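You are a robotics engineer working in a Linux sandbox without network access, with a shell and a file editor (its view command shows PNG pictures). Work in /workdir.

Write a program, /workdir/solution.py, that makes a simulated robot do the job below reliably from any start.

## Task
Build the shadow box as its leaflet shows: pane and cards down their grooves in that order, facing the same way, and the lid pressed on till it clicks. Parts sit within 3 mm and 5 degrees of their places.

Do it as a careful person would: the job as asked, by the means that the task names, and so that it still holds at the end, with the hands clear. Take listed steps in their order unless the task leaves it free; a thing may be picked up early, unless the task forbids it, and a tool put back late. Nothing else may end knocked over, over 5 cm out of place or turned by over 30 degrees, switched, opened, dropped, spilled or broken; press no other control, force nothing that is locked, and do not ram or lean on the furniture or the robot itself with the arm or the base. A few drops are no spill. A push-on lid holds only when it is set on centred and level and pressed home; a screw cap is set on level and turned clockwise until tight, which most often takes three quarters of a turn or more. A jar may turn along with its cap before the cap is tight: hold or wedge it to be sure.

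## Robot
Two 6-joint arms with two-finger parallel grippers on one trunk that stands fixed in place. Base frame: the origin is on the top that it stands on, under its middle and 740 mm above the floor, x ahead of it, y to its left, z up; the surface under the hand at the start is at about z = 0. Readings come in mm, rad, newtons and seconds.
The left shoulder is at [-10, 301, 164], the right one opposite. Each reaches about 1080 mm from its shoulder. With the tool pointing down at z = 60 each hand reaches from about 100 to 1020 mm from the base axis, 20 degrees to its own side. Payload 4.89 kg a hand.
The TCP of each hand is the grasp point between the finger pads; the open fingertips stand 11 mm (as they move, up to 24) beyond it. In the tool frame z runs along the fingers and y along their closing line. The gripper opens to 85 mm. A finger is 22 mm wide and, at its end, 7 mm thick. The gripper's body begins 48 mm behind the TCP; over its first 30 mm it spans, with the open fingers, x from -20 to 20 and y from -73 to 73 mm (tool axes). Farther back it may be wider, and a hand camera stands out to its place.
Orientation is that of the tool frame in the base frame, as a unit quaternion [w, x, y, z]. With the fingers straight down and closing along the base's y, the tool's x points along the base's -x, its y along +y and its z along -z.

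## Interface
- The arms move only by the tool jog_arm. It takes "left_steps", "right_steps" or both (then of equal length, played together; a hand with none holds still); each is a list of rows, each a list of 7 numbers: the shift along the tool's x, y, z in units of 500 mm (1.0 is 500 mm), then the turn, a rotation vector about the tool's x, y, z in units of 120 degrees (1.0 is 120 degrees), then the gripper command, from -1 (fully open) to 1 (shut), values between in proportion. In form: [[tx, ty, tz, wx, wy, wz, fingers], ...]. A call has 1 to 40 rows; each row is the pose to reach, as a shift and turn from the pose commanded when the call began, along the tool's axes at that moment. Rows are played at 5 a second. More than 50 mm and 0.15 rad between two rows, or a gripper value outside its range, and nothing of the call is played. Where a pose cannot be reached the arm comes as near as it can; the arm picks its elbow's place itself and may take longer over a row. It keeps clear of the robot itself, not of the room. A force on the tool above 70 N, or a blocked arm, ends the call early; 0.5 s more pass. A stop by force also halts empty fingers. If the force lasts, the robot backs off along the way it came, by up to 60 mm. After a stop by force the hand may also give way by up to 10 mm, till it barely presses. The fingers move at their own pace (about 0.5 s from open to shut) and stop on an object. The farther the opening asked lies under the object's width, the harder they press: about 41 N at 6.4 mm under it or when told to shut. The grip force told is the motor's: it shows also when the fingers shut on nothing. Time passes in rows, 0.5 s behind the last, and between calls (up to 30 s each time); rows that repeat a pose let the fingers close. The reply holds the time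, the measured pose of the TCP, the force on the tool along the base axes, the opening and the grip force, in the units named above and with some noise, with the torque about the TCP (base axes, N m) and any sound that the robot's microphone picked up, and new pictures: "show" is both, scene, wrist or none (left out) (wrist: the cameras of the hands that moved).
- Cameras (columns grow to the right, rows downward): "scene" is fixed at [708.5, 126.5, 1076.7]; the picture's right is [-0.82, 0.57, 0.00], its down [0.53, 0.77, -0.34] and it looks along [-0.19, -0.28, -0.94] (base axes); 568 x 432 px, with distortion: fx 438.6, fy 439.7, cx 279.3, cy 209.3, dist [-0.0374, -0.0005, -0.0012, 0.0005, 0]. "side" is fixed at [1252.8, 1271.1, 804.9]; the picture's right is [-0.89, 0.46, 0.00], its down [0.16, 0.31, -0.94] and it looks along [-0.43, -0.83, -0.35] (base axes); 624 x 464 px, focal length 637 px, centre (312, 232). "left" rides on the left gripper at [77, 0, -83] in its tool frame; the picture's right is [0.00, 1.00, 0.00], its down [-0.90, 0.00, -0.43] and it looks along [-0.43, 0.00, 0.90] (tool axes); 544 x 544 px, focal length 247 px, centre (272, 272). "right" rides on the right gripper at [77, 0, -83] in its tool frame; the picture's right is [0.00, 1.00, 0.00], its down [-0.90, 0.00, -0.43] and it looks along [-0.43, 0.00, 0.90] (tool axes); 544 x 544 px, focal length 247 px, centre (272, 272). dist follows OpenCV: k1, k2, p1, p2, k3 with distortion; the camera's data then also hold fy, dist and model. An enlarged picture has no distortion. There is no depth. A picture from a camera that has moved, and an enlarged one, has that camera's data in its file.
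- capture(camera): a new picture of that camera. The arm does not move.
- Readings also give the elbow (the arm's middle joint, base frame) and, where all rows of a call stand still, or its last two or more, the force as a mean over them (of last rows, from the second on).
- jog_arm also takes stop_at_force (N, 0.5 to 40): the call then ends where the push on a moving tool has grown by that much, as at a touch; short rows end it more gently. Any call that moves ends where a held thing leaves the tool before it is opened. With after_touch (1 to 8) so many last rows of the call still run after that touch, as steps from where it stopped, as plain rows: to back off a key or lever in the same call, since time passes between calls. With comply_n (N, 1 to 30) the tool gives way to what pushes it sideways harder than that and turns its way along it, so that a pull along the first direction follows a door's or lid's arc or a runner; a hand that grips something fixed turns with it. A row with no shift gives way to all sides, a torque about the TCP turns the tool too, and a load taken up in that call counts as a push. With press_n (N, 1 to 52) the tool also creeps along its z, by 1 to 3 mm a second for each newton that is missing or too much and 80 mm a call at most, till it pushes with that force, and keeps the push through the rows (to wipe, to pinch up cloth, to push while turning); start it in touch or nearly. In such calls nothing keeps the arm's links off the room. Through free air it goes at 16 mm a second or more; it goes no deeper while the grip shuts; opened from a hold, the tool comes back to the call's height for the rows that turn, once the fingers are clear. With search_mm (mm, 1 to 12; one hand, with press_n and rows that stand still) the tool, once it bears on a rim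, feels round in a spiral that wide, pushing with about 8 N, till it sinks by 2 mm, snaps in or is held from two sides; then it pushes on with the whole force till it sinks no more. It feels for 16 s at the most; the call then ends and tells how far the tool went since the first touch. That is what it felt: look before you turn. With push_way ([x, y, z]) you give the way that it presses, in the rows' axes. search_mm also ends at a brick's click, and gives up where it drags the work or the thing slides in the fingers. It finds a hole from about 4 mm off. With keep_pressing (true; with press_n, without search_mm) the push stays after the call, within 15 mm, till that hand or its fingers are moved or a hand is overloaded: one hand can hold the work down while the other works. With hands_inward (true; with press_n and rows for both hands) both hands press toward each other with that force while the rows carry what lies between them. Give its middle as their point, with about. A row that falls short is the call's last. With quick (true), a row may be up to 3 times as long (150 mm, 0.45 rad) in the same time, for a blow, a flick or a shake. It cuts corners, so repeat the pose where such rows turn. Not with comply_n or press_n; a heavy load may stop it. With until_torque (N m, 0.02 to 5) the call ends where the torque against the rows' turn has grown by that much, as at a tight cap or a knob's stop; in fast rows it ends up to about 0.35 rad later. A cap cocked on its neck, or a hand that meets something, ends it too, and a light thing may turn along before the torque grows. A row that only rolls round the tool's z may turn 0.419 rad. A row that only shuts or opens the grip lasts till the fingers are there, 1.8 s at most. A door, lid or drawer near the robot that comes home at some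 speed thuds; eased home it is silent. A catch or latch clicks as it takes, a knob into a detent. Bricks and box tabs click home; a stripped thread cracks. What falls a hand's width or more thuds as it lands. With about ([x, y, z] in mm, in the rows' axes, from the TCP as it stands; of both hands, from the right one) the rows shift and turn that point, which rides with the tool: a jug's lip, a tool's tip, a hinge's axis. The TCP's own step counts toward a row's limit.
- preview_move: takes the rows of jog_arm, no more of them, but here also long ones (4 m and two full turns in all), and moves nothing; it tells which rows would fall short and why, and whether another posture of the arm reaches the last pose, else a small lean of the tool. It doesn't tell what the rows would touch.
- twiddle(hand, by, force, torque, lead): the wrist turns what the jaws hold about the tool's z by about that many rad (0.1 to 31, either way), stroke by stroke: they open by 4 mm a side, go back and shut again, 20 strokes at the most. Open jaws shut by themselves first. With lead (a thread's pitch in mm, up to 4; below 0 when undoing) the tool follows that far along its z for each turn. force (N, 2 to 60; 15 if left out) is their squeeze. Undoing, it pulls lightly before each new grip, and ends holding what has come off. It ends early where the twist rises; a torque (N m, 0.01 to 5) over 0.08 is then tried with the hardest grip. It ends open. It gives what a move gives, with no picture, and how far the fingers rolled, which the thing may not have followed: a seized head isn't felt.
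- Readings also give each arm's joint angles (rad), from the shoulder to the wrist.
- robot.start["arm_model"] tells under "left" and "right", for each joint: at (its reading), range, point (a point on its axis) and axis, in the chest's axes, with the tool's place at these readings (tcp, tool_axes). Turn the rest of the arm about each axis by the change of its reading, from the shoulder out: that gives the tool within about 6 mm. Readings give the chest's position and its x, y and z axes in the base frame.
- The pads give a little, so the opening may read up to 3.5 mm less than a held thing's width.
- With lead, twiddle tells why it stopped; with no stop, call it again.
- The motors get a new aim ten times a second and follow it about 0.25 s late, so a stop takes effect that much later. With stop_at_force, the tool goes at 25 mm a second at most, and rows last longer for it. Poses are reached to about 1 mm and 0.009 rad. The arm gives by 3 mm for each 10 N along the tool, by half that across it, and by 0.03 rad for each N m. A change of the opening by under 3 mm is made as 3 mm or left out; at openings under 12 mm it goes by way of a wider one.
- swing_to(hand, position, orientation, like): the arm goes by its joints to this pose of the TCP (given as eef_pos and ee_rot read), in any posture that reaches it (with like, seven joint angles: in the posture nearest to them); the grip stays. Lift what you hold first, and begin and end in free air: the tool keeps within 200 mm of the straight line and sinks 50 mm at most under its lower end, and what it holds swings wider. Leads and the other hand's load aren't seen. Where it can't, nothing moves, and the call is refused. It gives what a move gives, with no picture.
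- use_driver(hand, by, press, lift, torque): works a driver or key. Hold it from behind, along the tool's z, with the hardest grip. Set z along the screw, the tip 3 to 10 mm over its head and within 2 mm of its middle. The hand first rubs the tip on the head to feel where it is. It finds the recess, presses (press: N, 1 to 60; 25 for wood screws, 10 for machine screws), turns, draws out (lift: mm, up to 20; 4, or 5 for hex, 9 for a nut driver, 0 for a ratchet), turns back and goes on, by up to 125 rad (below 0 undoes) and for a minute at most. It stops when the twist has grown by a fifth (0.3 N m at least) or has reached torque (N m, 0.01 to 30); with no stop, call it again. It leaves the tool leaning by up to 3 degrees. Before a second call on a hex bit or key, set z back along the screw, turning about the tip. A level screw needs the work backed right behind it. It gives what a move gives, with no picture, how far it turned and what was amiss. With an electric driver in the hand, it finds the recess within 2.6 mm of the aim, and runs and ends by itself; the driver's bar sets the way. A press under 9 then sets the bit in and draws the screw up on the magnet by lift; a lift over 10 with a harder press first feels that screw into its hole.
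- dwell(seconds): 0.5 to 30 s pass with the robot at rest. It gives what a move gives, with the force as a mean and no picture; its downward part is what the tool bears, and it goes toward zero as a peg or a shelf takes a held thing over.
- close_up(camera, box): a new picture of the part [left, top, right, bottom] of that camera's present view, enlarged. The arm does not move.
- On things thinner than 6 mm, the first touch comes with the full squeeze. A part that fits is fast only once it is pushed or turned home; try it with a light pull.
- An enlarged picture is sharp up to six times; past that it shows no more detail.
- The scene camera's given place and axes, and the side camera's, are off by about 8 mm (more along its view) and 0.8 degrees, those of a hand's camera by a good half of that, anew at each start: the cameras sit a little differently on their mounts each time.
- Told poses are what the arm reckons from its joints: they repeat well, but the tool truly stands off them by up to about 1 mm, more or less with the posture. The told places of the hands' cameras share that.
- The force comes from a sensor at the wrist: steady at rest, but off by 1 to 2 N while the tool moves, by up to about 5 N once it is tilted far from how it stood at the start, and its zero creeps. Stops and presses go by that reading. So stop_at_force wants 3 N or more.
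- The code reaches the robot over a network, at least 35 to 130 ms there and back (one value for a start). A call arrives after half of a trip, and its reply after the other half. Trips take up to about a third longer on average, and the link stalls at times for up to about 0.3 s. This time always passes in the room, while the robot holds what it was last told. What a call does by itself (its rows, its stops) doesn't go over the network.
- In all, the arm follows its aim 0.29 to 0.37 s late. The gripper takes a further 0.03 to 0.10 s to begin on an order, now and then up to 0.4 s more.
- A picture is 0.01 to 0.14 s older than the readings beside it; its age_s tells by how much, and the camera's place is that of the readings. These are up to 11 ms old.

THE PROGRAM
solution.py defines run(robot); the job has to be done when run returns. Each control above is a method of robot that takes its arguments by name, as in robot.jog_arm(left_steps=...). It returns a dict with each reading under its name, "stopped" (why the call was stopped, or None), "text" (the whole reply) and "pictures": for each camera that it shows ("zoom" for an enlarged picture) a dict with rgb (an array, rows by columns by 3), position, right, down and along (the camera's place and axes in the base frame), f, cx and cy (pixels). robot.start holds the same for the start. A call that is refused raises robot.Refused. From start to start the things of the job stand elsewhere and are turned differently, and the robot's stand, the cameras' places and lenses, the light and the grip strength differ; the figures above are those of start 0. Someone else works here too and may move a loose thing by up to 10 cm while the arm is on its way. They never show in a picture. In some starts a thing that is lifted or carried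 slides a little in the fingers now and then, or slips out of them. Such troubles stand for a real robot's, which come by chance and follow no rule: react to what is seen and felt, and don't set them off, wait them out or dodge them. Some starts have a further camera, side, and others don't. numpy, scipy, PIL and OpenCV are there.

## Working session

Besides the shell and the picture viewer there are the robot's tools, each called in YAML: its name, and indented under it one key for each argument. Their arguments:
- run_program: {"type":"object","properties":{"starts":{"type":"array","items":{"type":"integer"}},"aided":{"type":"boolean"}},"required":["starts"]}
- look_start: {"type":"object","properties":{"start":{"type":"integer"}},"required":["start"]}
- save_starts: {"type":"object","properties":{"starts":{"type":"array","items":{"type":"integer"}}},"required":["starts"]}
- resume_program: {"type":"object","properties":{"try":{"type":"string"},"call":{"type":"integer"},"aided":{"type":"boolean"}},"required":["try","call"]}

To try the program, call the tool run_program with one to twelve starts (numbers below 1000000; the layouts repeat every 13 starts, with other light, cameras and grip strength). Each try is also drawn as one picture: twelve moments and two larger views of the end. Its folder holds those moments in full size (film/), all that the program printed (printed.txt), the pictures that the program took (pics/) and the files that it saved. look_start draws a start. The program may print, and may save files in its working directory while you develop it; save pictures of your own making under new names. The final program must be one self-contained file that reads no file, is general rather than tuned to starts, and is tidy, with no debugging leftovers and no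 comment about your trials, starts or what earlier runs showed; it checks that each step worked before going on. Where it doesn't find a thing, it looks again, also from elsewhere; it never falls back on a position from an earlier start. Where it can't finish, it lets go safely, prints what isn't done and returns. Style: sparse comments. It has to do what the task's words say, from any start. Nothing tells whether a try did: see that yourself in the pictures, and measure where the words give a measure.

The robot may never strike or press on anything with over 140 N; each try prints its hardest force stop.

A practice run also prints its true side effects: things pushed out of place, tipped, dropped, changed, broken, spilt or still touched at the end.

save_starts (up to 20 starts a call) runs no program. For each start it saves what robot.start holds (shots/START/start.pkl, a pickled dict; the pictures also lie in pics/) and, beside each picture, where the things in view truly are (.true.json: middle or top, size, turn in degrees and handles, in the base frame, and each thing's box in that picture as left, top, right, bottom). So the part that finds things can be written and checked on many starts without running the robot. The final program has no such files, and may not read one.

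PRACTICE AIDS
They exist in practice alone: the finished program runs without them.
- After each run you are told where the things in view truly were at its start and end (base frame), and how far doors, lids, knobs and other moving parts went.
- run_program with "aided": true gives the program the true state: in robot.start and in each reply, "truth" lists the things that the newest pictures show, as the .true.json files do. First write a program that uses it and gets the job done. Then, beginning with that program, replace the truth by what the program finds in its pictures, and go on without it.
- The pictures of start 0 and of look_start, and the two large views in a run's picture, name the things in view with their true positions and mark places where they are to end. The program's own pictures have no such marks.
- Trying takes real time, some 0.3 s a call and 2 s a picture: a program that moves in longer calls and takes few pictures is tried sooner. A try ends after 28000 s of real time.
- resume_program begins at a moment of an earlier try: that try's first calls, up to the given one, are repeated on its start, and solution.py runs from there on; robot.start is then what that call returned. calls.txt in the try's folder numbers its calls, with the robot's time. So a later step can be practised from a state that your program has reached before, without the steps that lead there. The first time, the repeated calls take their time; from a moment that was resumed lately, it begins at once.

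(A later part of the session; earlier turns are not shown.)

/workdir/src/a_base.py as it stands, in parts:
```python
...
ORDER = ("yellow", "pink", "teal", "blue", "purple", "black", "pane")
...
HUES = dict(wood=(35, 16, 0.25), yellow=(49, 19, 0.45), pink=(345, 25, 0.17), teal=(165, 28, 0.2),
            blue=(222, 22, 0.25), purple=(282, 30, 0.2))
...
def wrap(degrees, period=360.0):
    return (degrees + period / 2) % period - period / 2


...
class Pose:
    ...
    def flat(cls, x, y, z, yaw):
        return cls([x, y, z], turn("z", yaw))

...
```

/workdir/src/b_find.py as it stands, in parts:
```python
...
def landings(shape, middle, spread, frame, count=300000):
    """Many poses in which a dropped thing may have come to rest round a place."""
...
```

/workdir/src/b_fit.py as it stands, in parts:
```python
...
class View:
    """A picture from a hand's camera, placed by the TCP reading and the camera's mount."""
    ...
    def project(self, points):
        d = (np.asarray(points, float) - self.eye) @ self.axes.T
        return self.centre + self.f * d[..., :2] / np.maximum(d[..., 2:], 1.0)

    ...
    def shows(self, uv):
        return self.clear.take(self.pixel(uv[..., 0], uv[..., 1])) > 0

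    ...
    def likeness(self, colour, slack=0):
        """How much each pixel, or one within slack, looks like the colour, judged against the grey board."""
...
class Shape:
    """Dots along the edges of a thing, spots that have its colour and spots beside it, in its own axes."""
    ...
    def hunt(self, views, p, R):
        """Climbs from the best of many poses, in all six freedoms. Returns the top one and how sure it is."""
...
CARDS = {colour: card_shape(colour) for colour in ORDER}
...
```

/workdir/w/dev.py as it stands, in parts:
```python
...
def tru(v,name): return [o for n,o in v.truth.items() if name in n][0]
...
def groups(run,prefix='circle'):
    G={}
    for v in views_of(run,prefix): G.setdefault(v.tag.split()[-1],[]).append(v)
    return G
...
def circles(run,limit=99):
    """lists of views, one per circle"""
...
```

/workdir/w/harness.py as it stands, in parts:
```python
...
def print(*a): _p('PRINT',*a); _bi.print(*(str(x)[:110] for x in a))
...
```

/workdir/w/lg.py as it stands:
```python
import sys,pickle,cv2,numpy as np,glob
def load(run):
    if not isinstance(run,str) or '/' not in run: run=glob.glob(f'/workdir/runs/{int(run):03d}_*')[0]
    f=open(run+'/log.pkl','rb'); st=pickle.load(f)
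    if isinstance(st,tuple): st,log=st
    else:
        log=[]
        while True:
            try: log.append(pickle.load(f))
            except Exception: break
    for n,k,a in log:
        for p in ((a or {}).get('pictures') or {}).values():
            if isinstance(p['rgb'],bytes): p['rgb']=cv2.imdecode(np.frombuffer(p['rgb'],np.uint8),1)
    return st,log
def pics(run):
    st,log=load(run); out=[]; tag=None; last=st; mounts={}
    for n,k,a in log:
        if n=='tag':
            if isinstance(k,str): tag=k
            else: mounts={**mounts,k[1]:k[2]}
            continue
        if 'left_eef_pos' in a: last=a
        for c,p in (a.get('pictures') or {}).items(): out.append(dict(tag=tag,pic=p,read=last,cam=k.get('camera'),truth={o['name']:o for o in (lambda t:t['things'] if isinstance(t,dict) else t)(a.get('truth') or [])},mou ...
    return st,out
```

View /workdir/w/m.png

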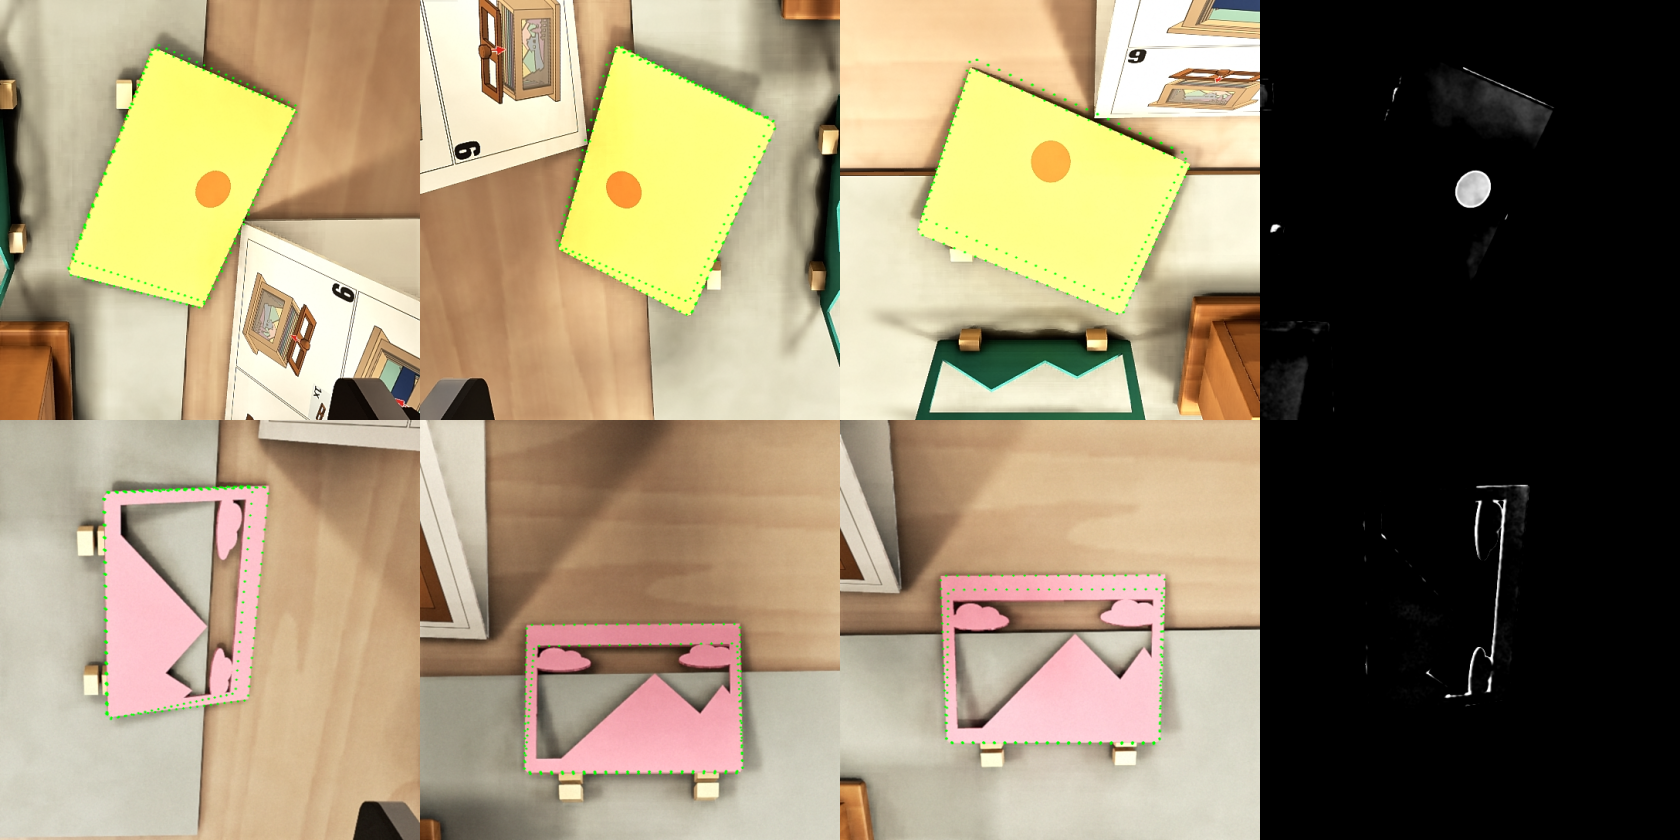

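```bash
cd /workdir && cat > w/mkset.py <<'E'
# dataset of circles with reference poses
from dev import *
import glob,pickle,os
ref=pickle.load(open('w/rest11b.pkl','rb')); old=pickle.load(open('w/rest11.pkl','rb'))
os.makedirs('w/set',exist_ok=True)
def slim(V,name,P,fn):
    f=tru(V[0],'box frame') if any('box frame' in n for n in V[0].truth) else None
    pickle.dump(dict(name=name,P=(P.p,P.R),frame=f and f['centre'],views=[dict(png=cv2.imencode('.png',v.rgb.astype(np.uint8))[1],**{k:getattr(v,k) for k in('told','f','centre','size','tcp','eye','axes')},clear=np.packbits(v.clear)) for v in V]),open('w/set/'+fn+'.pkl','wb'))
def seeded(V,name,t):
    sh=CARDS[name]; keep=Shape.coloured; Shape.coloured=lambda s,p,*a:np.ones(len(p))
    p,R=landings(sh,np.array(t['centre']),3,Pose.flat(0,0,0,0),60000); c=p+R@sh.spots.mean(0); p=p+(np.array(t['centre'])-c)
    P,s=sh.hunt(V,p,R); Shape.coloured=keep
    return P,s
if len(sys.argv)<2:
  for d in sorted(glob.glob('runs/011_*')):
    for name,V in groups(d[5:]).items():
        P=Pose(*ref[d[5:],name]); t=tru(V[0],name)
        if np.linalg.norm(P([0,0,-50])-t['centre'])>4:
            P,s=seeded(V,name,t); print(d,name,s,P([0,0,-50])-t['centre'])
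            if s<0.3: continue
        slim(V,name,P,d[14:]+'_'+name)
for run in sys.argv[1:]:
    seen={}
    for V in circles(run,10):
        name=V[0].name
        if name=='lid': continue
        try: t=[tru(v,name) for v in V if any(name in n for n in v.truth)][0]
        except IndexError: continue
        c=np.array(t['centre'])
        if sum(v.shows(v.project(c)) for v in V)<2: continue
        key=tuple(c)
        if key not in seen: seen[key]=seeded(V,name,t); print(run,name,seen[key][1],seen[key][0]([0,0,-50])-c)
        if seen[key][1]>0.3: slim(V,name,seen[key][0],f'{run[-3:]}_{name}_{V[-1].call}')
        else: del seen[key]
E
cat >> w/dev.py <<'E'
def dataset(pat='*'):
    import pickle,glob
    for fn in sorted(glob.glob(f'/workdir/w/set/{pat}.pkl')):
        d=pickle.load(open(fn,'rb')); V=[]
        for e in d['views']:
            v=View.__new__(View); v.__dict__.update(e); v.rgb=cv2.imdecode(e['png'],1).astype(np.float32); v.maps={}
            v.clear=np.unpackbits(e['clear'])[:v.rgb[...,0].size].reshape(v.rgb.shape[:2]); V.append(v)
        yield fn.split('/')[-1][:-4],d['name'],Pose(*d['P']),Pose.flat(*(d['frame'] or (445,0))[:2],130,0),V
E
python3 w/mkset.py; python3 w/mkset.py 013_start125 013_start126 013_start127 013_start128; ls w/set | wc -l
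cat > w/t33.py <<'E'
from dev import *
def hsv(v):
    soft = cv2.GaussianBlur(v.rgb, (0, 0), 1) + 3
    tint = np.log(soft[::4, ::4, [0, 2]] / soft[::4, ::4, [1]])
    grey = soft[::4, ::4][(np.abs(tint).max(2) < 0.24) & (soft[::4, ::4, 1] > 70)]
    board = np.median(grey, axis=0) if len(grey) > 200 else np.full(3, 170)
    return cv2.cvtColor((soft / board).astype(np.float32), cv2.COLOR_RGB2HSV),board
rows={}
for fn,name,P,F,V in dataset():
    s=''
    for v in V:
        uv=v.project(P(CARDS[name].spots)); ok=v.shows(uv)
        if ok.sum()<10: continue
        h,b=hsv(v); q=uv[ok].astype(int); x=h[q[:,1],q[:,0]]; x[:,0]=wrap(x[:,0]-HUES.get(name,(0,))[0]); m=np.median(x,0)
        s+=f' |{m[0]:4.0f} {m[1]:.2f} {m[2]:.2f} L{v.likeness(name)[q[:,1],q[:,0]].mean():.2f}'
    rows.setdefault(name,[]).append(f'{fn:16s} t{P.tilt:2.0f}'+s+f' {b.round()}')
for n in ORDER: print('\n'.join(rows[n]))
E
python3 w/t33.py
```

```text
runs/011_start117 pane 0.8138594161033259 [ 0.29 -0.11  0.08]
runs/011_start119 purple 0.5932611544878824 [-7.01 -1.74  5.02]
runs/011_start123 pane 0.6263086249320442 [-0.16 -0.34  0.85]
013_start125 yellow 0.5829638638212693 [ 0.58  0.45 -0.69]
013_start126 yellow 0.5982483124440399 [ 0.32  0.31 -0.08]
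013_start126 pink 0.5374895223073644 [ 0.61  1.21 -0.29]
013_start127 yellow 0.3987406053748877 [ 0.7  -0.51  1.16]
013_start127 pink 0.2950354603290298 [ 3.48  2.68 -9.12]
013_start127 pink 0.7056864570409733 [ 0.19  0.78 -0.89]
013_start128 yellow 0.6301948869178948 [1.63 0.08 0.41]
013_start128 pink 0.5720128834564236 [ 0.25  0.2  -3.44]
56
114_yellow       t35 |  -9 0.70 0.88 L1.00 |  -9 0.71 0.83 L0.89 | -12 0.75 0.83 L0.60 [201. 194. 178.]
116_yellow       t57 |   4 0.57 1.11 L0.92 |   5 0.53 1.11 L0.61 |   9 0.46 1.15 L0.16 [223. 216. 199.]
117_yellow       t76 |   3 0.50 1.24 L0.44 |   3 0.52 1.19 L0.53 |  16 0.38 1.20 L0.00 [221. 206. 184.]
123_yellow       t45 |  -0 0.62 1.06 L0.84 |   1 0.55 1.08 L0.69 |   4 0.55 1.10 L0.75 [233. 224. 208.]
125_yellow_100   t75 |  19 0.43 1.15 L0.13 |  18 0.44 1.22 L0.08 |  20 0.41 1.21 L0.01 [225. 208. 176.]
125_yellow_122   t75 |  16 0.40 1.21 L0.03 |  15 0.48 1.17 L0.29 |  16 0.35 1.08 L0.00 [245. 238. 209.]
125_yellow_56    t75 |  18 0.43 1.21 L0.02 |  18 0.38 1.09 L0.01 |  20 0.43 1.20 L0.01 [229. 213. 184.]
125_yellow_63    t75 |  18 0.40 1.16 L0.01 |  18 0.41 1.15 L0.01 |  23 0.40 1.18 L0.00 [238. 219. 187.]
125_yellow_71    t75 |   4 0.57 1.14 L0.84 |  14 0.51 1.06 L0.36 |  14 0.35 1.02 L0.21 [257. 253. 227.]
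125_yellow_78    t75 |  17 0.42 1.26 L0.04 |  15 0.42 1.20 L0.12 |  18 0.34 1.09 L0.00 [246. 236. 204.]
125_yellow_85    t75 |  14 0.52 1.08 L0.52 |  13 0.50 1.04 L0.45 |  16 0.38 1.08 L0.00 [247. 239. 214.]
125_yellow_92    t75 |  17 0.40 1.23 L0.02 |  15 0.38 1.14 L0.07 |  18 0.34 1.09 L0.00 [246. 236. 204.]
126_yellow_54    t 8 |   0 0.55 1.06 L0.67 |   0 0.59 1.06 L0.74 | -10 0.73 0.77 L0.88 [222. 208. 182.]
126_yellow_61    t 8 |   0 0.58 1.12 L0.83 |   0 0.60 1.09 L0.75 | -10 0.74 0.78 L0.99 [216. 203. 177.]
127_yellow_56    t 0 |  -3 0.62 1.01 L0.66 |  -6 0.51 0.99 L0.50 | -10 0.70 0.74 L0.87 [187. 168. 147.]
127_yellow_63    t 0 |  -3 0.62 1.06 L0.71 |  -3 0.53 1.05 L0.56 | -10 0.77 0.80 L0.94 [178. 163. 142.]
128_yellow_105   t90 |  14 0.47 1.19 L0.38 |   3 0.51 1.21 L0.49 |  17 0.34 1.14 L0.19 [233. 225. 210.]
128_yellow_112   t90 |  15 0.37 1.18 L0.19 |  13 0.43 1.28 L0.26 |  16 0.33 1.16 L0.20 [229. 222. 206.]
128_yellow_62    t90 |   9 0.40 1.26 L0.23 |   6 0.45 1.24 L0.28 |  13 0.38 1.22 L0.19 [205. 196. 181.]
128_yellow_69    t90 |   8 0.41 1.30 L0.23 |  11 0.39 1.32 L0.20 |   8 0.40 1.27 L0.22 [196. 192. 178.]
128_yellow_76    t90 |   9 0.39 1.25 L0.22 |  10 0.39 1.23 L0.20 |  17 0.37 1.22 L0.16 [209. 194. 177.]
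128_yellow_83    t90 |   8 0.40 1.31 L0.23 |   9 0.41 1.31 L0.20 |   9 0.40 1.27 L0.21 [190. 185. 172.]
128_yellow_91    t90 |  16 0.49 1.14 L0.26 |  19 0.40 1.12 L0.14 |  18 0.42 1.20 L0.26 [225. 214. 198.]
128_yellow_98    t90 |  10 0.46 1.21 L0.33 |  17 0.46 1.14 L0.26 |  16 0.37 1.21 L0.20 [219. 213. 198.]
113_pink         t75 | -51 0.12 1.17 L0.02 | -13 0.23 1.20 L0.55 | -52 0.16 1.21 L0.01 [207. 192. 168.]
116_pink         t41 |   8 0.43 0.87 L0.84 |   6 0.46 0.88 L0.94 |  14 0.57 0.65 L0.95 [231. 224. 207.]
126_pink_112     t 1 |   4 0.35 0.95 L0.68 |  -1 0.29 1.00 L0.70 |   8 0.51 0.65 L0.94 [204. 192. 162.]
126_pink_119     t 1 |   2 0.38 0.98 L0.67 |  -1 0.37 1.05 L0.85 |  12 0.52 0.70 L0.89 [211. 207. 188.]
127_pink_124     t75 | -40 0.10 1.12 L0.00 | -14 0.31 1.28 L0.86 | -47 0.19 1.26 L0.11 [194. 179. 152.]
127_pink_130     t75 | -30 0.16 1.20 L0.10 | -14 0.32 1.15 L0.89 | -37 0.19 1.22 L0.27 [211. 196. 170.]
127_pink_136     t75 | -25 0.18 1.25 L0.05 | -14 0.30 1.28 L0.82 | -55 0.18 1.25 L0.12 [212. 195. 166.]
127_pink_149     t75 | -27 0.17 1.22 L0.01 | -16 0.30 1.30 L0.74 | -61 0.17 1.22 L0.17 [220. 203. 175.]
127_pink_163     t75 | -14 0.21 1.23 L0.32 | -16 0.21 1.23 L0.31 | -21 0.17 1.19 L0.09 [215. 208. 190.]
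128_pink_167     t 3 |  -6 0.29 0.95 L0.58 |  -6 0.27 0.95 L0.63 |   6 0.51 0.57 L0.94 [236. 219. 189.]
128_pink_174     t 3 | -10 0.30 0.96 L0.58 |  -5 0.34 1.02 L0.75 |  11 0.54 0.61 L0.94 [230. 224. 209.]
113_teal         t88 |  12 0.61 0.75 L1.00 |  13 0.58 0.89 L0.84 |  12 0.59 0.88 L0.94 [217. 207. 190.]
118_teal         t 6 |   5 0.55 0.39 L1.00 |  -1 0.48 0.66 L0.56 |  -2 0.63 0.41 L0.78 [208. 199. 180.]
119_teal         t90 |  14 0.56 0.96 L1.00 |  15 0.54 0.95 L1.00 |  17 0.49 1.10 L1.00 [206. 198. 172.]
120_teal         t90 |  19 0.49 1.16 L1.00 |  20 0.50 1.14 L1.00 |  21 0.49 1.16 L1.00 [197. 195. 177.]
121_teal         t 2 |   7 0.45 0.69 L0.83 |   9 0.46 0.65 L0.91 |  -1 0.61 0.34 L0.90 [219. 203. 181.]
114_blue         t52 |  -3 0.63 1.13 L1.00 |  -3 0.65 1.11 L1.00 |  -4 0.64 1.18 L1.00 [203. 196. 179.]
115_blue         t56 |   0 0.70 1.10 L1.00 |  -4 0.65 1.19 L1.00 [199. 185. 164.]
120_blue         t 0 |   2 0.53 0.66 L0.85 |   2 0.52 0.70 L0.86 |   1 0.72 0.31 L0.87 [188. 188. 170.]
119_purple       t89 |  -7 0.44 0.91 L1.00 |  -6 0.45 0.79 L1.00 |  86 0.43 0.58 L0.09 [214. 205. 179.]
121_purple       t 0 |  -3 0.42 0.47 L0.85 |   8 0.58 0.25 L0.78 [229. 214. 189.]
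115_black        t17 | -42 0.17 0.17 L1.00 | -37 0.20 0.14 L1.00 |   2 0.31 0.13 L0.99 [225. 211. 191.]
122_black        t 9 |  -2 0.18 0.20 L0.97 |  -1 0.17 0.20 L0.96 |  12 0.35 0.09 L0.97 [234. 222. 196.]
124_black        t89 | -42 0.14 0.34 L0.87 | -34 0.14 0.34 L0.69 | -44 0.12 0.34 L0.83 [223. 212. 194.]
115_pane         t81 |-144 0.17 1.31 L1.00 |-142 0.14 1.40 L1.00 |-142 0.14 1.35 L1.00 [222. 210. 190.]
117_pane         t90 |-139 0.18 1.57 L1.00 |-138 0.11 1.45 L1.00 |-137 0.10 1.35 L1.00 [208. 199. 184.]
118_pane         t90 |-118 0.05 1.20 L0.83 | -99 0.04 1.15 L0.88 |-139 0.14 1.36 L1.00 [219. 208. 189.]
119_pane         t81 |-137 0.14 1.46 L0.92 |-136 0.13 1.41 L1.00 |-138 0.13 1.41 L0.91 [202. 194. 169.]
120_pane         t87 |-141 0.20 1.41 L1.00 |-138 0.15 1.42 L1.00 |-137 0.14 1.33 L1.00 [226. 216. 194.]
122_pane         t90 |-143 0.19 1.44 L1.00 |-142 0.15 1.34 L1.00 |-138 0.12 1.21 L1.00 [242. 233. 214.]
123_pane         t89 |-143 0.17 1.48 L1.00 |-139 0.13 1.43 L1.00 |-137 0.11 1.28 L1.00 [228. 219. 202.]
124_pane         t89 |-137 0.12 1.43 L1.00 |-137 0.13 1.44 L1.00 |-140 0.13 1.41 L0.86 [183. 175. 162.]
```

```bash
cd /workdir && ls . src w runs | head -120 && wc -l src/*.py && cat src/a_base.py src/b_fit.py
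```

```text
.:
mk.py
mk_aided.sh
pics
runs
shots
solution.py
src
src_old
src_v2
src_v3
start0
w

runs:
002_start0
003_start0
004_start1
005_start1
006_start1
007_start1
007_start2
008_start0
008_start10
008_start2
009_start0
009_start10
010_start101
010_start102
010_start103
010_start104
010_start105
010_start106
010_start107
010_start108
010_start109
010_start110
010_start111
010_start112
011_start113
011_start114
011_start115
011_start116
011_start117
011_start118
011_start119
011_start120
011_start121
011_start122
011_start123
011_start124
012_start125
012_start126
012_start127
012_start128
013_start125
013_start126
013_start127
013_start128

src:
a_base.py
b_find.py
b_fit.py
c_hand.py
c_plan.py
d_job.py

w:
aided.py
cal4.npy
cal4.pkl
dev.py
dump.py
ed.py
geo.py
harness.py
kin.py
leaf.pkl
lg.py
lib0.py
lt.sh
m.png
m2.png
mkset.py
mont.py
rest11.pkl
rest11b.pkl
set
show.py
t1.py
t10.py
t11.py
t12.py
t13.py
t14.py
t15.py
t16.py
t17.py
t2.py
t20.py
t21.py
t22.py
t23.py
t24.py
t25.py
t26.py
t27.py
t28.py
t29.py
t3.py
t30.py
t31.py
t32.py
t33.py
t4.py
t5.py
t6.py
t7.py
t8.py
  108 src/a_base.py
  114 src/b_find.py
  334 src/b_fit.py
  180 src/c_hand.py
   52 src/c_plan.py
  459 src/d_job.py
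 1247 total
"""Builds the shadow box: six cards and the pane down their grooves, then the lid.

Lengths are in mm in the base frame. A thing's own axes are x through its face
(towards the viewer), y along it and z up.
"""
from itertools import product

import cv2
import numpy as np
from scipy.ndimage import gaussian_filter1d, map_coordinates
from scipy.optimize import least_squares, minimize
from scipy.spatial import cKDTree
from scipy.spatial.distance import cdist
from scipy.spatial.transform import Rotation

# The leaflet's steps, from the back wall to the window.
ORDER = ("yellow", "pink", "teal", "blue", "purple", "black", "pane")
# Hue, its tolerance and the least saturation.
HUES = dict(wood=(35, 16, 0.25), yellow=(49, 19, 0.45), pink=(345, 25, 0.17), teal=(165, 28, 0.2),
            blue=(222, 22, 0.25), purple=(282, 30, 0.2))
# The outline of each picture on its card: y from the middle, and height over the lower edge.
SCENERY = dict(
    yellow=[(-8.5 + 12 * np.cos(a), 70 + 12 * np.sin(a)) for a in np.linspace(0, 2 * np.pi, 7)],
    pink=[(-44, 9), (14, 66), (44, 39), (59, 59)],
    teal=[(-63, 26), (-26, 62), (9, 29), (30, 48), (63, 18)],
    blue=[(-63, 16), (-36, 28), (-6, 33), (-6, 42), (8, 54), (20, 42), (20, 32), (63, 16)],
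    purple=[(-45, 8), (-20, 20), (10, 26), (28, 26), (34, 48), (41, 30), (50, 60), (60, 25)],
    black=[(-60, 38), (-48, 76), (-34, 16), (18, 16)],
    pane=[(-61, 10), (61, 10), (61, 86), (-61, 86)])
GROOVE_PITCH = 9.0
RIM = np.array([[-36, -80, 0], [-36, 80, 0], [36, 80, 0], [36, -80, 0]], float)
RIM_Z = 130.0
BOARD_Z = 9.0
SUNK = 7.0
CARD_W, CARD_H, CARD_T = 140.0, 100.0, 2.0
LID_H, LID_T, KNOB_H, KNOB_D = 12.0, 6.0, 20.0, 22.0
SHEET_W, SHEET_H = 420, 297
# The leaflet's drawings: left, top, right, bottom and shade.
SHEET_BLOCKS = [(8, 5, 192, 24, 0.6), (18, 53, 84, 110, 0.1), (28, 234, 78, 284, 0.6),
                (140, 215, 218, 286, 0.1), (266, 220, 400, 288, 0.1)]
SHEET_BLOCKS += [(22 + 101 * (k % 4), 54 + 88 * (k // 4), 86 + 101 * (k % 4), 112 + 88 * (k // 4), 0.45)
                 for k in range(1, 8)]

DIRECTIONS = 12
TIP = 24.0
UP = np.array([0.0, 0.0, 1.0])
POINTING_DOWN = np.diag([-1.0, 1.0, -1.0])


class Trouble(Exception):
    pass


def turn(axis, degrees):
    return Rotation.from_euler(axis, degrees, degrees=True).as_matrix()


def wrap(degrees, period=360.0):
    return (degrees + period / 2) % period - period / 2


def attitude(yaw, lean=0.0):
    """Tool pointing down; at yaw 0 the camera is on the -x side, and lean raises that side."""
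    return turn("z", yaw) @ POINTING_DOWN @ turn("y", lean)


class Pose:
    def __init__(self, p, R):
        self.p, self.R = np.array(p, float), R

    @classmethod
    def flat(cls, x, y, z, yaw):
        return cls([x, y, z], turn("z", yaw))

    @property
    def yaw(self):
        return np.degrees(np.arctan2(self.R[1, 0], self.R[0, 0]))

    @property
    def tilt(self):
        return np.degrees(np.arccos(min(abs(self.R[2, 2]), 1)))

    def __call__(self, points):
        return np.asarray(points, float) @ self.R.T + self.p

    def __matmul__(self, other):
        return Pose(self(other.p), self.R @ other.R)

    def inverse(self):
        return Pose(-self.R.T @ self.p, self.R.T)

    def shifted(self, shift):
        return Pose(self.p + shift, self.R)

    def raised(self, height):
        return self.shifted(height * UP)

    def advanced(self, length):
        """Shifted along its own z."""
        return self.shifted(length * self.R[:, 2])

    def gap(self, other):
        """Shift and rotation vector that lead to other, in this pose's axes."""
        return self.R.T @ (other.p - self.p), Rotation.from_matrix(self.R.T @ other.R).as_rotvec()

    def toward(self, other, share):
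        shift, spin = self.gap(other)
        return self @ Pose(share * shift, Rotation.from_rotvec(share * spin).as_matrix())


# ---------------------------------------------------------------- pictures

class View:
    """A picture from a hand's camera, placed by the TCP reading and the camera's mount."""

    def __init__(self, picture, tcp, mount):
        self.rgb = np.asarray(picture["rgb"]).astype(np.float32)
        self.told = np.array([picture[k] for k in ("right", "down", "along")], float)
        self.f, self.centre = picture["f"], np.array([picture["cx"], picture["cy"]], float)
        self.size = np.array(self.rgb.shape[1::-1])
        self.tcp = np.array(tcp, float)
        self.clear = np.pad(np.ones(self.size[::-1] - 6, np.uint8), 3)
        self.maps = {}
        self.place(mount)

    def place(self, mount):
        self.eye = self.tcp + self.told.T @ mount[:3]
        self.axes = Rotation.from_rotvec(mount[3:]).as_matrix().T @ self.told
        return self

    def project(self, points):
        d = (np.asarray(points, float) - self.eye) @ self.axes.T
        return self.centre + self.f * d[..., :2] / np.maximum(d[..., 2:], 1.0)

    def scale(self, points):
        """Pixels per mm there."""
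        return self.f / np.maximum((np.asarray(points) - self.eye) @ self.axes[2], 1.0)

    def span(self, length, places):
        return min(int(length * self.scale(places.mean(0)) + 0.5), 20)

    def cover(self, corners):
        """Marks a convex body that blocks the view."""
        hull = cv2.convexHull(np.clip(self.project(corners), -9000, 9000).astype(np.int32))
        cv2.fillConvexPoly(self.clear, hull, 0)

    def pixel(self, u, v):
        """The number of the pixel there; the picture's margin stands for all that lies beyond it."""
        width, height = (int(n) for n in self.size)
        return np.clip(v, 0, height - 1).astype(np.int32) * width + np.clip(u, 0, width - 1).astype(np.int32)

    def shows(self, uv):
        return self.clear.take(self.pixel(uv[..., 0], uv[..., 1])) > 0

    def sights(self, p, R, points):
        """For many poses of a thing, the slopes of the rays to its points, and their pixels."""
        x, y, z = turned(self.axes @ R, points) + np.float32((p - self.eye) @ self.axes.T).T[..., None]
        reach = 1 / np.maximum(z, 1)
        x, y = x * reach, y * reach
        f, cx, cy = (float(n) for n in (self.f, *self.centre))
        return x, y, self.pixel(cx + f * x, cy + f * y)

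    def likeness(self, colour, slack=0):
        """How much each pixel, or one within slack, looks like the colour, judged against the grey board."""
        if slack:
            if (colour, slack) not in self.maps:
                self.maps[colour, slack] = widened(self.likeness(colour), slack)
            return self.maps[colour, slack]
        if colour not in self.maps:
            soft = cv2.GaussianBlur(self.rgb, (0, 0), 1) + 3
            tint = np.log(soft[::4, ::4, [0, 2]] / soft[::4, ::4, [1]])
            grey = soft[::4, ::4][(np.abs(tint).max(2) < 0.24) & (soft[::4, ::4, 1] > 70)]
            board = np.median(grey, axis=0) if len(grey) > 200 else np.full(3, 170)
            hue, rich, light = cv2.split(cv2.cvtColor((soft / board).astype(np.float32), cv2.COLOR_RGB2HSV))
            if colour in HUES:
                middle, width, least = HUES[colour]
                like = ramp(np.abs(wrap(hue - middle)), width + 4, width - 4) * ramp(rich, least, least + 0.12)
                like *= ramp(light * rich, 0.04, 0.09)
            elif colour == "black":
                like = ramp(light, 0.5, 0.3) * ramp(light * rich, 0.13, 0.07)
            else:
                like = ramp(light, 0.2, 0.35) * ramp(rich, 0.4, 0.25)
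            self.maps[colour] = like
        return self.maps[colour]

    def edges(self, slack):
        """For each direction, how clear an edge runs within slack pixels of each pixel."""
        if 0 not in self.maps:
            soft = cv2.GaussianBlur(np.log(self.rgb + 25), (0, 0), 1.1)
            gx, gy = (cv2.Sobel(soft, cv2.CV_32F, *order) / 8 for order in ((1, 0), (0, 1)))
            xx, xy, yy = ((a * b).sum(2) for a, b in ((gx, gx), (gx, gy), (gy, gy)))
            self.maps[0] = np.empty((DIRECTIONS, *xx.shape), np.uint8)
            for way, clarity in enumerate(self.maps[0]):
                c, s = (float(f(way * np.pi / DIRECTIONS)) for f in (np.cos, np.sin))
                power = yy * c * c - 2 * xy * c * s + xx * s * s
                across, along = np.sqrt(np.abs(power)), np.sqrt(np.abs(xx + yy - power))
                clarity[:] = 255 * np.maximum(across - 1.5 * along, 0) / (across + 0.03)
        if slack not in self.maps:
            self.maps[slack] = np.array([widened(clarity, slack) for clarity in self.maps[0]])
        return self.maps[slack]


def widened(image, slack):
    disc = cv2.getStructuringElement(cv2.MORPH_ELLIPSE, (2 * slack + 1,) * 2)
    return cv2.GaussianBlur(cv2.dilate(image, disc), (0, 0), slack / 2)


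def ramp(value, zero, one):
    return np.clip((value - zero) / (one - zero), 0, 1)


def turned(R, points):
    """x, y and z of the points, for each of many turns."""
    return np.float32(np.swapaxes(R, 0, 1)) @ np.float32(points.T)


def sample(image, uv):
    at = [uv[..., 1] - 0.5, uv[..., 0] - 0.5]
    if image.ndim == 2:
        return map_coordinates(image, at, order=1, mode="nearest")
    return np.stack([sample(image[..., k], uv) for k in range(image.shape[2])], -1)


def box(low, high):
    return np.array([[x, y, z] for z in (high[2], low[2]) for x in (low[0], high[0]) for y in (low[1], high[1])])


def solid(low, high, step):
    """Points that fill a box."""
    axes = [np.linspace(a, b, int(np.ceil((b - a) / step)) + 1) for a, b in zip(low, high)]
    return np.stack(np.meshgrid(*axes), -1).reshape(-1, 3)


def box_edges(low, high):
    """End, end and the normals of the two faces that meet there."""
    unit, ends = np.eye(3), np.array([low, high], float)
    for axis, i, j in product(range(3), (0, 1), (0, 1)):
        u, v = (axis + 1) % 3, (axis + 2) % 3
        foot = ends[i, u] * unit[u] + ends[j, v] * unit[v]
        yield (*(foot + ends[:, [axis]] * unit[axis]), (2 * i - 1) * unit[u], (2 * j - 1) * unit[v])


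def top_edges(low, high):
    corners = box([*low, 0], [*high, 0])[[0, 1, 3, 2]].astype(float)
    return [(a, b, UP, UP) for a, b in zip(corners, np.roll(corners, 1, 0))]


def outline(corners, count):
    """Points spread along a closed polygon."""
    corners = np.array(corners, float)
    shares = (np.arange(count)[:, None, None] + 0.5) / count
    return (corners + shares * (np.roll(corners, 1, 0) - corners)).reshape(-1, 3)


class Shape:
    """Dots along the edges of a thing, spots that have its colour and spots beside it, in its own axes."""

    def __init__(self, edges, colour, spots, beside=None, leans=(0,)):
        self.colour, self.spots, self.beside, self.leans = colour, spots, beside, leans
        dots = []
        for a, b, *normals in edges:
            length = np.linalg.norm(b - a)
            if length > 10:
                dots += [(a + (k + 0.5) / 20 * (b - a), (b - a) / length, *normals) for k in range(20)]
        self.points, self.tangents, *self.normals = np.array(dots).transpose(1, 0, 2)

    def facing(self, p, R, view, dots=slice(None)):
        """For many poses, which dots lie on a face that is turned to the camera."""
        eye = np.float32((view.eye - p)[:, None] @ R)[:, 0]
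        first, second = (eye @ np.float32(n[dots].T) > (n * self.points)[dots].sum(1) for n in self.normals)
        return first | second

    def coloured(self, p, R, views, slack=0):
        def share(spots, least, slack=0):
            found = seen = 0
            for view in views:
                pixels = view.sights(p, R, spots)[2]
                shown = view.clear.take(pixels)
                found = found + (view.likeness(self.colour, view.span(slack, p)).take(pixels) * shown).sum(1)
                seen = seen + shown.sum(1)
            return found / np.maximum(seen, least)

        own = share(self.spots, 0.6 * len(self.spots), slack)
        return own if self.beside is None else own * ramp(own - share(self.beside, 1), 0, 0.3)

    def outlined(self, p, R, views, slack, every=1):
        found = seen = whole = 0
        dots = slice(every // 2, None, every)
        for view in views:
            x, y, pixels = view.sights(p, R, self.points[dots])
            dx, dy, dz = turned(view.axes @ R, self.tangents[dots])
            way = np.rint(np.arctan2(dy - y * dz, dx - x * dz) * (DIRECTIONS / np.pi)).astype(np.int32) % DIRECTIONS
            facing = self.facing(p, R, view, dots)
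            shown = facing * view.clear.take(pixels)
            edges = view.edges(view.span(slack, p))
            found = found + (edges.take(way * view.clear.size + pixels) * shown).sum(1) / 255
            seen, whole = seen + shown.sum(1), np.maximum(whole, facing.sum(1))
        return found / np.maximum(seen, 0.75 * whole + 1e-6)

    def rate(self, p, R, views, slack, every):
        """How well each of many poses matches the pictures, in colour and, where that is fair, in outline."""
        def batches(numbers):
            return np.array_split(numbers, len(numbers) // 1000 + 1)

        scores = np.concatenate([self.coloured(p[k], R[k], views, slack / 2) for k in batches(np.arange(len(p)))])
        scores[scores < 0.5 * scores.max()] = 0
        for k in batches(np.flatnonzero(scores)):
            if len(k):
                scores[k] = np.sqrt(scores[k]) * self.outlined(p[k], R[k], views, slack, every)
        return scores

    def search(self, views, about, spans, step, keep=1):
        """The best poses on a level grid round a pose. spans: x and y in mm, yaw in degrees."""
        steps = (step, step, 0.9 * step)
        x, y, yaws = (size * np.arange(-(span // size), span // size + 1) for span, size in zip(spans, steps))
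        places = about.p + np.array([(a, b, 0) for a in x for b in y])
        turns = np.array([turn("z", about.yaw + yaw) @ turn("y", lean) for yaw in yaws for lean in self.leans], "f")
        scores = self.rate(np.tile(np.float32(places), (len(turns), 1)), np.repeat(turns, len(places), 0), views,
                           0.6 * step, 2).reshape(len(turns), -1)
        best, left = [], scores.max(0)
        for _ in range(keep):
            k = np.argmax(left)
            best.append(Pose(places[k], Rotation.from_matrix(turns[np.argmax(scores[:, k])]).as_matrix()))
            left[(np.abs(places - places[k]) < 2.5 * step).all(1)] = -1
        return best

    def trace(self, pose, view, reach):
        """The dots that show, and the nearest clear edge across each: dot numbers, pixels and normals."""
        uv = view.project(pose(self.points))
        dots = np.flatnonzero(self.facing(pose.p[None], pose.R[None], view)[0] & view.shows(uv))
        uv, along = uv[dots], view.project(pose(self.points + self.tangents)[dots]) - uv[dots]
        along /= np.linalg.norm(along, axis=1, keepdims=True) + 1e-9
        across = along[:, ::-1] * [1, -1]
        reach = np.maximum(reach * view.scale(pose(self.points[dots])), 1.5)[:, None]
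        offsets = np.arange(-20, 20.1, 0.5)
        grid = uv[:, None] + offsets[:, None] * across[:, None]
        colours = np.mean([sample(view.rgb, grid + k * along[:, None]) for k in (-3, -1, 1, 3)], 0)
        slope = np.linalg.norm(gaussian_filter1d(colours, 1.6, axis=1, order=1, mode="nearest"), axis=2)
        before, top, after = slope[:, :-2], slope[:, 1:-1], slope[:, 2:]
        contrast = top / (colours[:, 1:-1].mean(2) + 25)
        worth = (top >= before) & (top > after) & (contrast > 0.008) & (np.abs(offsets[1:-1]) < 1.5 * reach)
        worth = worth * contrast / (contrast + 0.03) * np.exp(-(offsets[1:-1] / reach) ** 2)
        at = np.arange(len(dots)), np.argmax(worth, axis=1)
        nudge = 0.25 * (after - before)[at] / np.maximum((2 * top - before - after)[at], 1e-6)
        good = worth[at] > 0
        return dots[good], (uv + (offsets[1:-1][at[1]] + nudge)[:, None] * across)[good], across[good], len(dots)

    def fit(self, views, place, x0, spread, reaches=(1.5, 0.8, 0.5)):
        """Refines x so that the pose place(x, view) lies on the pictures' edges.

        Returns x and the share of the dots that found an edge.
        """
        def misses(x):
            found = []
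            for view, (dots, uv, across, _) in zip(views, marks):
                points = place(x, view)(self.points[dots])
                found.append(((view.project(points) - uv) * across).sum(1) / view.scale(points))
            return np.concatenate(found)

        x, spread = np.array(x0, float), np.array(spread, float)
        for reach in reaches:
            marks = [self.trace(place(x, view), view, reach) for view in views]
            x = least_squares(lambda x: np.r_[misses(x), 0.3 * (x - x0) / spread], x, x_scale=spread, max_nfev=20,
                              loss=lambda z: forgiving(z, len(spread)), f_scale=reach / 3).x
        return x, np.sum(np.abs(misses(x)) < 0.4) / max(sum(mark[3] for mark in marks), 40)

    def settle(self, views, pose, spread=None):
        """The pose nearby that fits best, and how sure it is, from 0 to 1."""
        def place(x, _=None):
            return pose @ Pose(x[:3], Rotation.from_rotvec(np.radians(x[3:])).as_matrix())

        x, share = self.fit(views, place, np.zeros(6), spread or (3, 3, 1.5, 0.01, 0.01 + max(self.leans), 2))
        pose = place(x)
        at = pose.p[None], pose.R[None], views
        return pose, share * np.sqrt(ramp(self.coloured(*at), 0, 0.5) * self.outlined(*at, 0.25))[0]

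    def find(self, views, about, spans, step):
        """The best pose within spans of about, and how sure it is."""
        found = []
        for rough in self.search(views, about, spans, step, keep=2):
            if step > 2:
                rough, = self.search(views, rough, (1.6 * step,) * 3, 1.5)
            for start in self.search(views, rough, (2.5, 2.5, 1), 0.5, keep=3):
                found.append(self.settle(views, start))
        return max(found, key=lambda pair: pair[1])

    def hunt(self, views, p, R):
        """Climbs from the best of many poses, in all six freedoms. Returns the top one and how sure it is."""
        chance, middle, tries = np.random.default_rng(0), self.spots.mean(0), 40
        shown = sum(view.clear.take(view.sights(p, R, middle[None])[2][:, 0]) for view in views)
        enough = shown >= min(shown.max(), 2)
        p, R = p[enough], R[enough]
        for slack, keep in ((8, 400), (4, 80), (2, 16), (1, 5)):
            best = np.argsort(-self.rate(p, R, views, slack, 4))[:keep]
            p, R = p[best], R[best]
            for _ in range(4):
                shifts, spins = chance.normal(0, 0.5 * slack, (2, len(p) * tries, 3))
                shifts[::tries] = spins[::tries] = 0
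                old = np.repeat(R, tries, 0)
                R = Rotation.from_rotvec(spins, degrees=True).as_matrix() @ old
                p = np.repeat(p, tries, 0) + shifts + (old - R) @ middle
                best = self.rate(p, R, views, slack, 4).reshape(-1, tries).argmax(1) + np.arange(0, len(p), tries)
                p, R = p[best], R[best]
        return max((self.settle(views, Pose(*at), (5,) * 6) for at in zip(p, R)), key=lambda pair: pair[1])


def forgiving(z, priors):
    """Cauchy's loss and its derivatives, but for the last residuals, which stay squares."""
    loss = np.array([np.log1p(z), 1 / (1 + z), -1 / (1 + z) ** 2])
    loss[:, -priors:] = z[-priors:], np.ones(priors), np.zeros(priors)
    return loss


def rectangle(x, y):
    return [[-x, -y, 0], [-x, y, 0], [x, y, 0], [x, -y, 0]]


def card_shape(colour):
    edges = list(box_edges([-CARD_T / 2, -CARD_W / 2, -CARD_H], [CARD_T / 2, CARD_W / 2, 0]))
    border = outline([[0, -67, -6], [0, 67, -6], [0, 67, -95], [0, -67, -95]], 8)
    beside = outline([[0, -90, 20], [0, 90, 20], [0, 90, -120], [0, -90, -120]], 4)
    return Shape(edges, colour, border, None if colour == "pane" else beside, leans=(-1.8, 0, 1.8))


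def top_edge_shape(colour):
    return Shape(top_edges([-CARD_T / 2, -62], [CARD_T / 2, 62]), colour, solid([0, -62, 0], [0, 62, 0], 3),
                 solid([-2.5, -62, 0], [2.5, 62, 0], 6))


def scenery_shape(colour):
    """Only the yellow card's picture doesn't show from behind."""
    corners, front = np.array([(0, y, height - CARD_H) for y, height in SCENERY[colour]], float), np.eye(3)[0]
    return Shape([(a, b, front, front if colour == "yellow" else -front) for a, b in zip(corners, corners[1:])],
                 colour, corners)


FRAME = Shape([edge for edge in box_edges([-36, -80, -80], [36, 80, 0]) if edge[1][2] == 0]
              + top_edges([-31, -71.5], [31, 71.5]), "wood",
              outline(rectangle(33.5, 76), 8), outline(rectangle(52, 100), 5))
CARDS = {colour: card_shape(colour) for colour in ORDER}
LID = Shape([*box_edges([-36, -80, -6], [36, 80, 0]), *top_edges([-26, 12], [26, 64]), *top_edges([-26, -64], [26, -12])],
            "wood", outline(rectangle(31, 72), 8), np.r_[outline(rectangle(48, 92), 4), outline(rectangle(10, 40), 1)[::2]])
```

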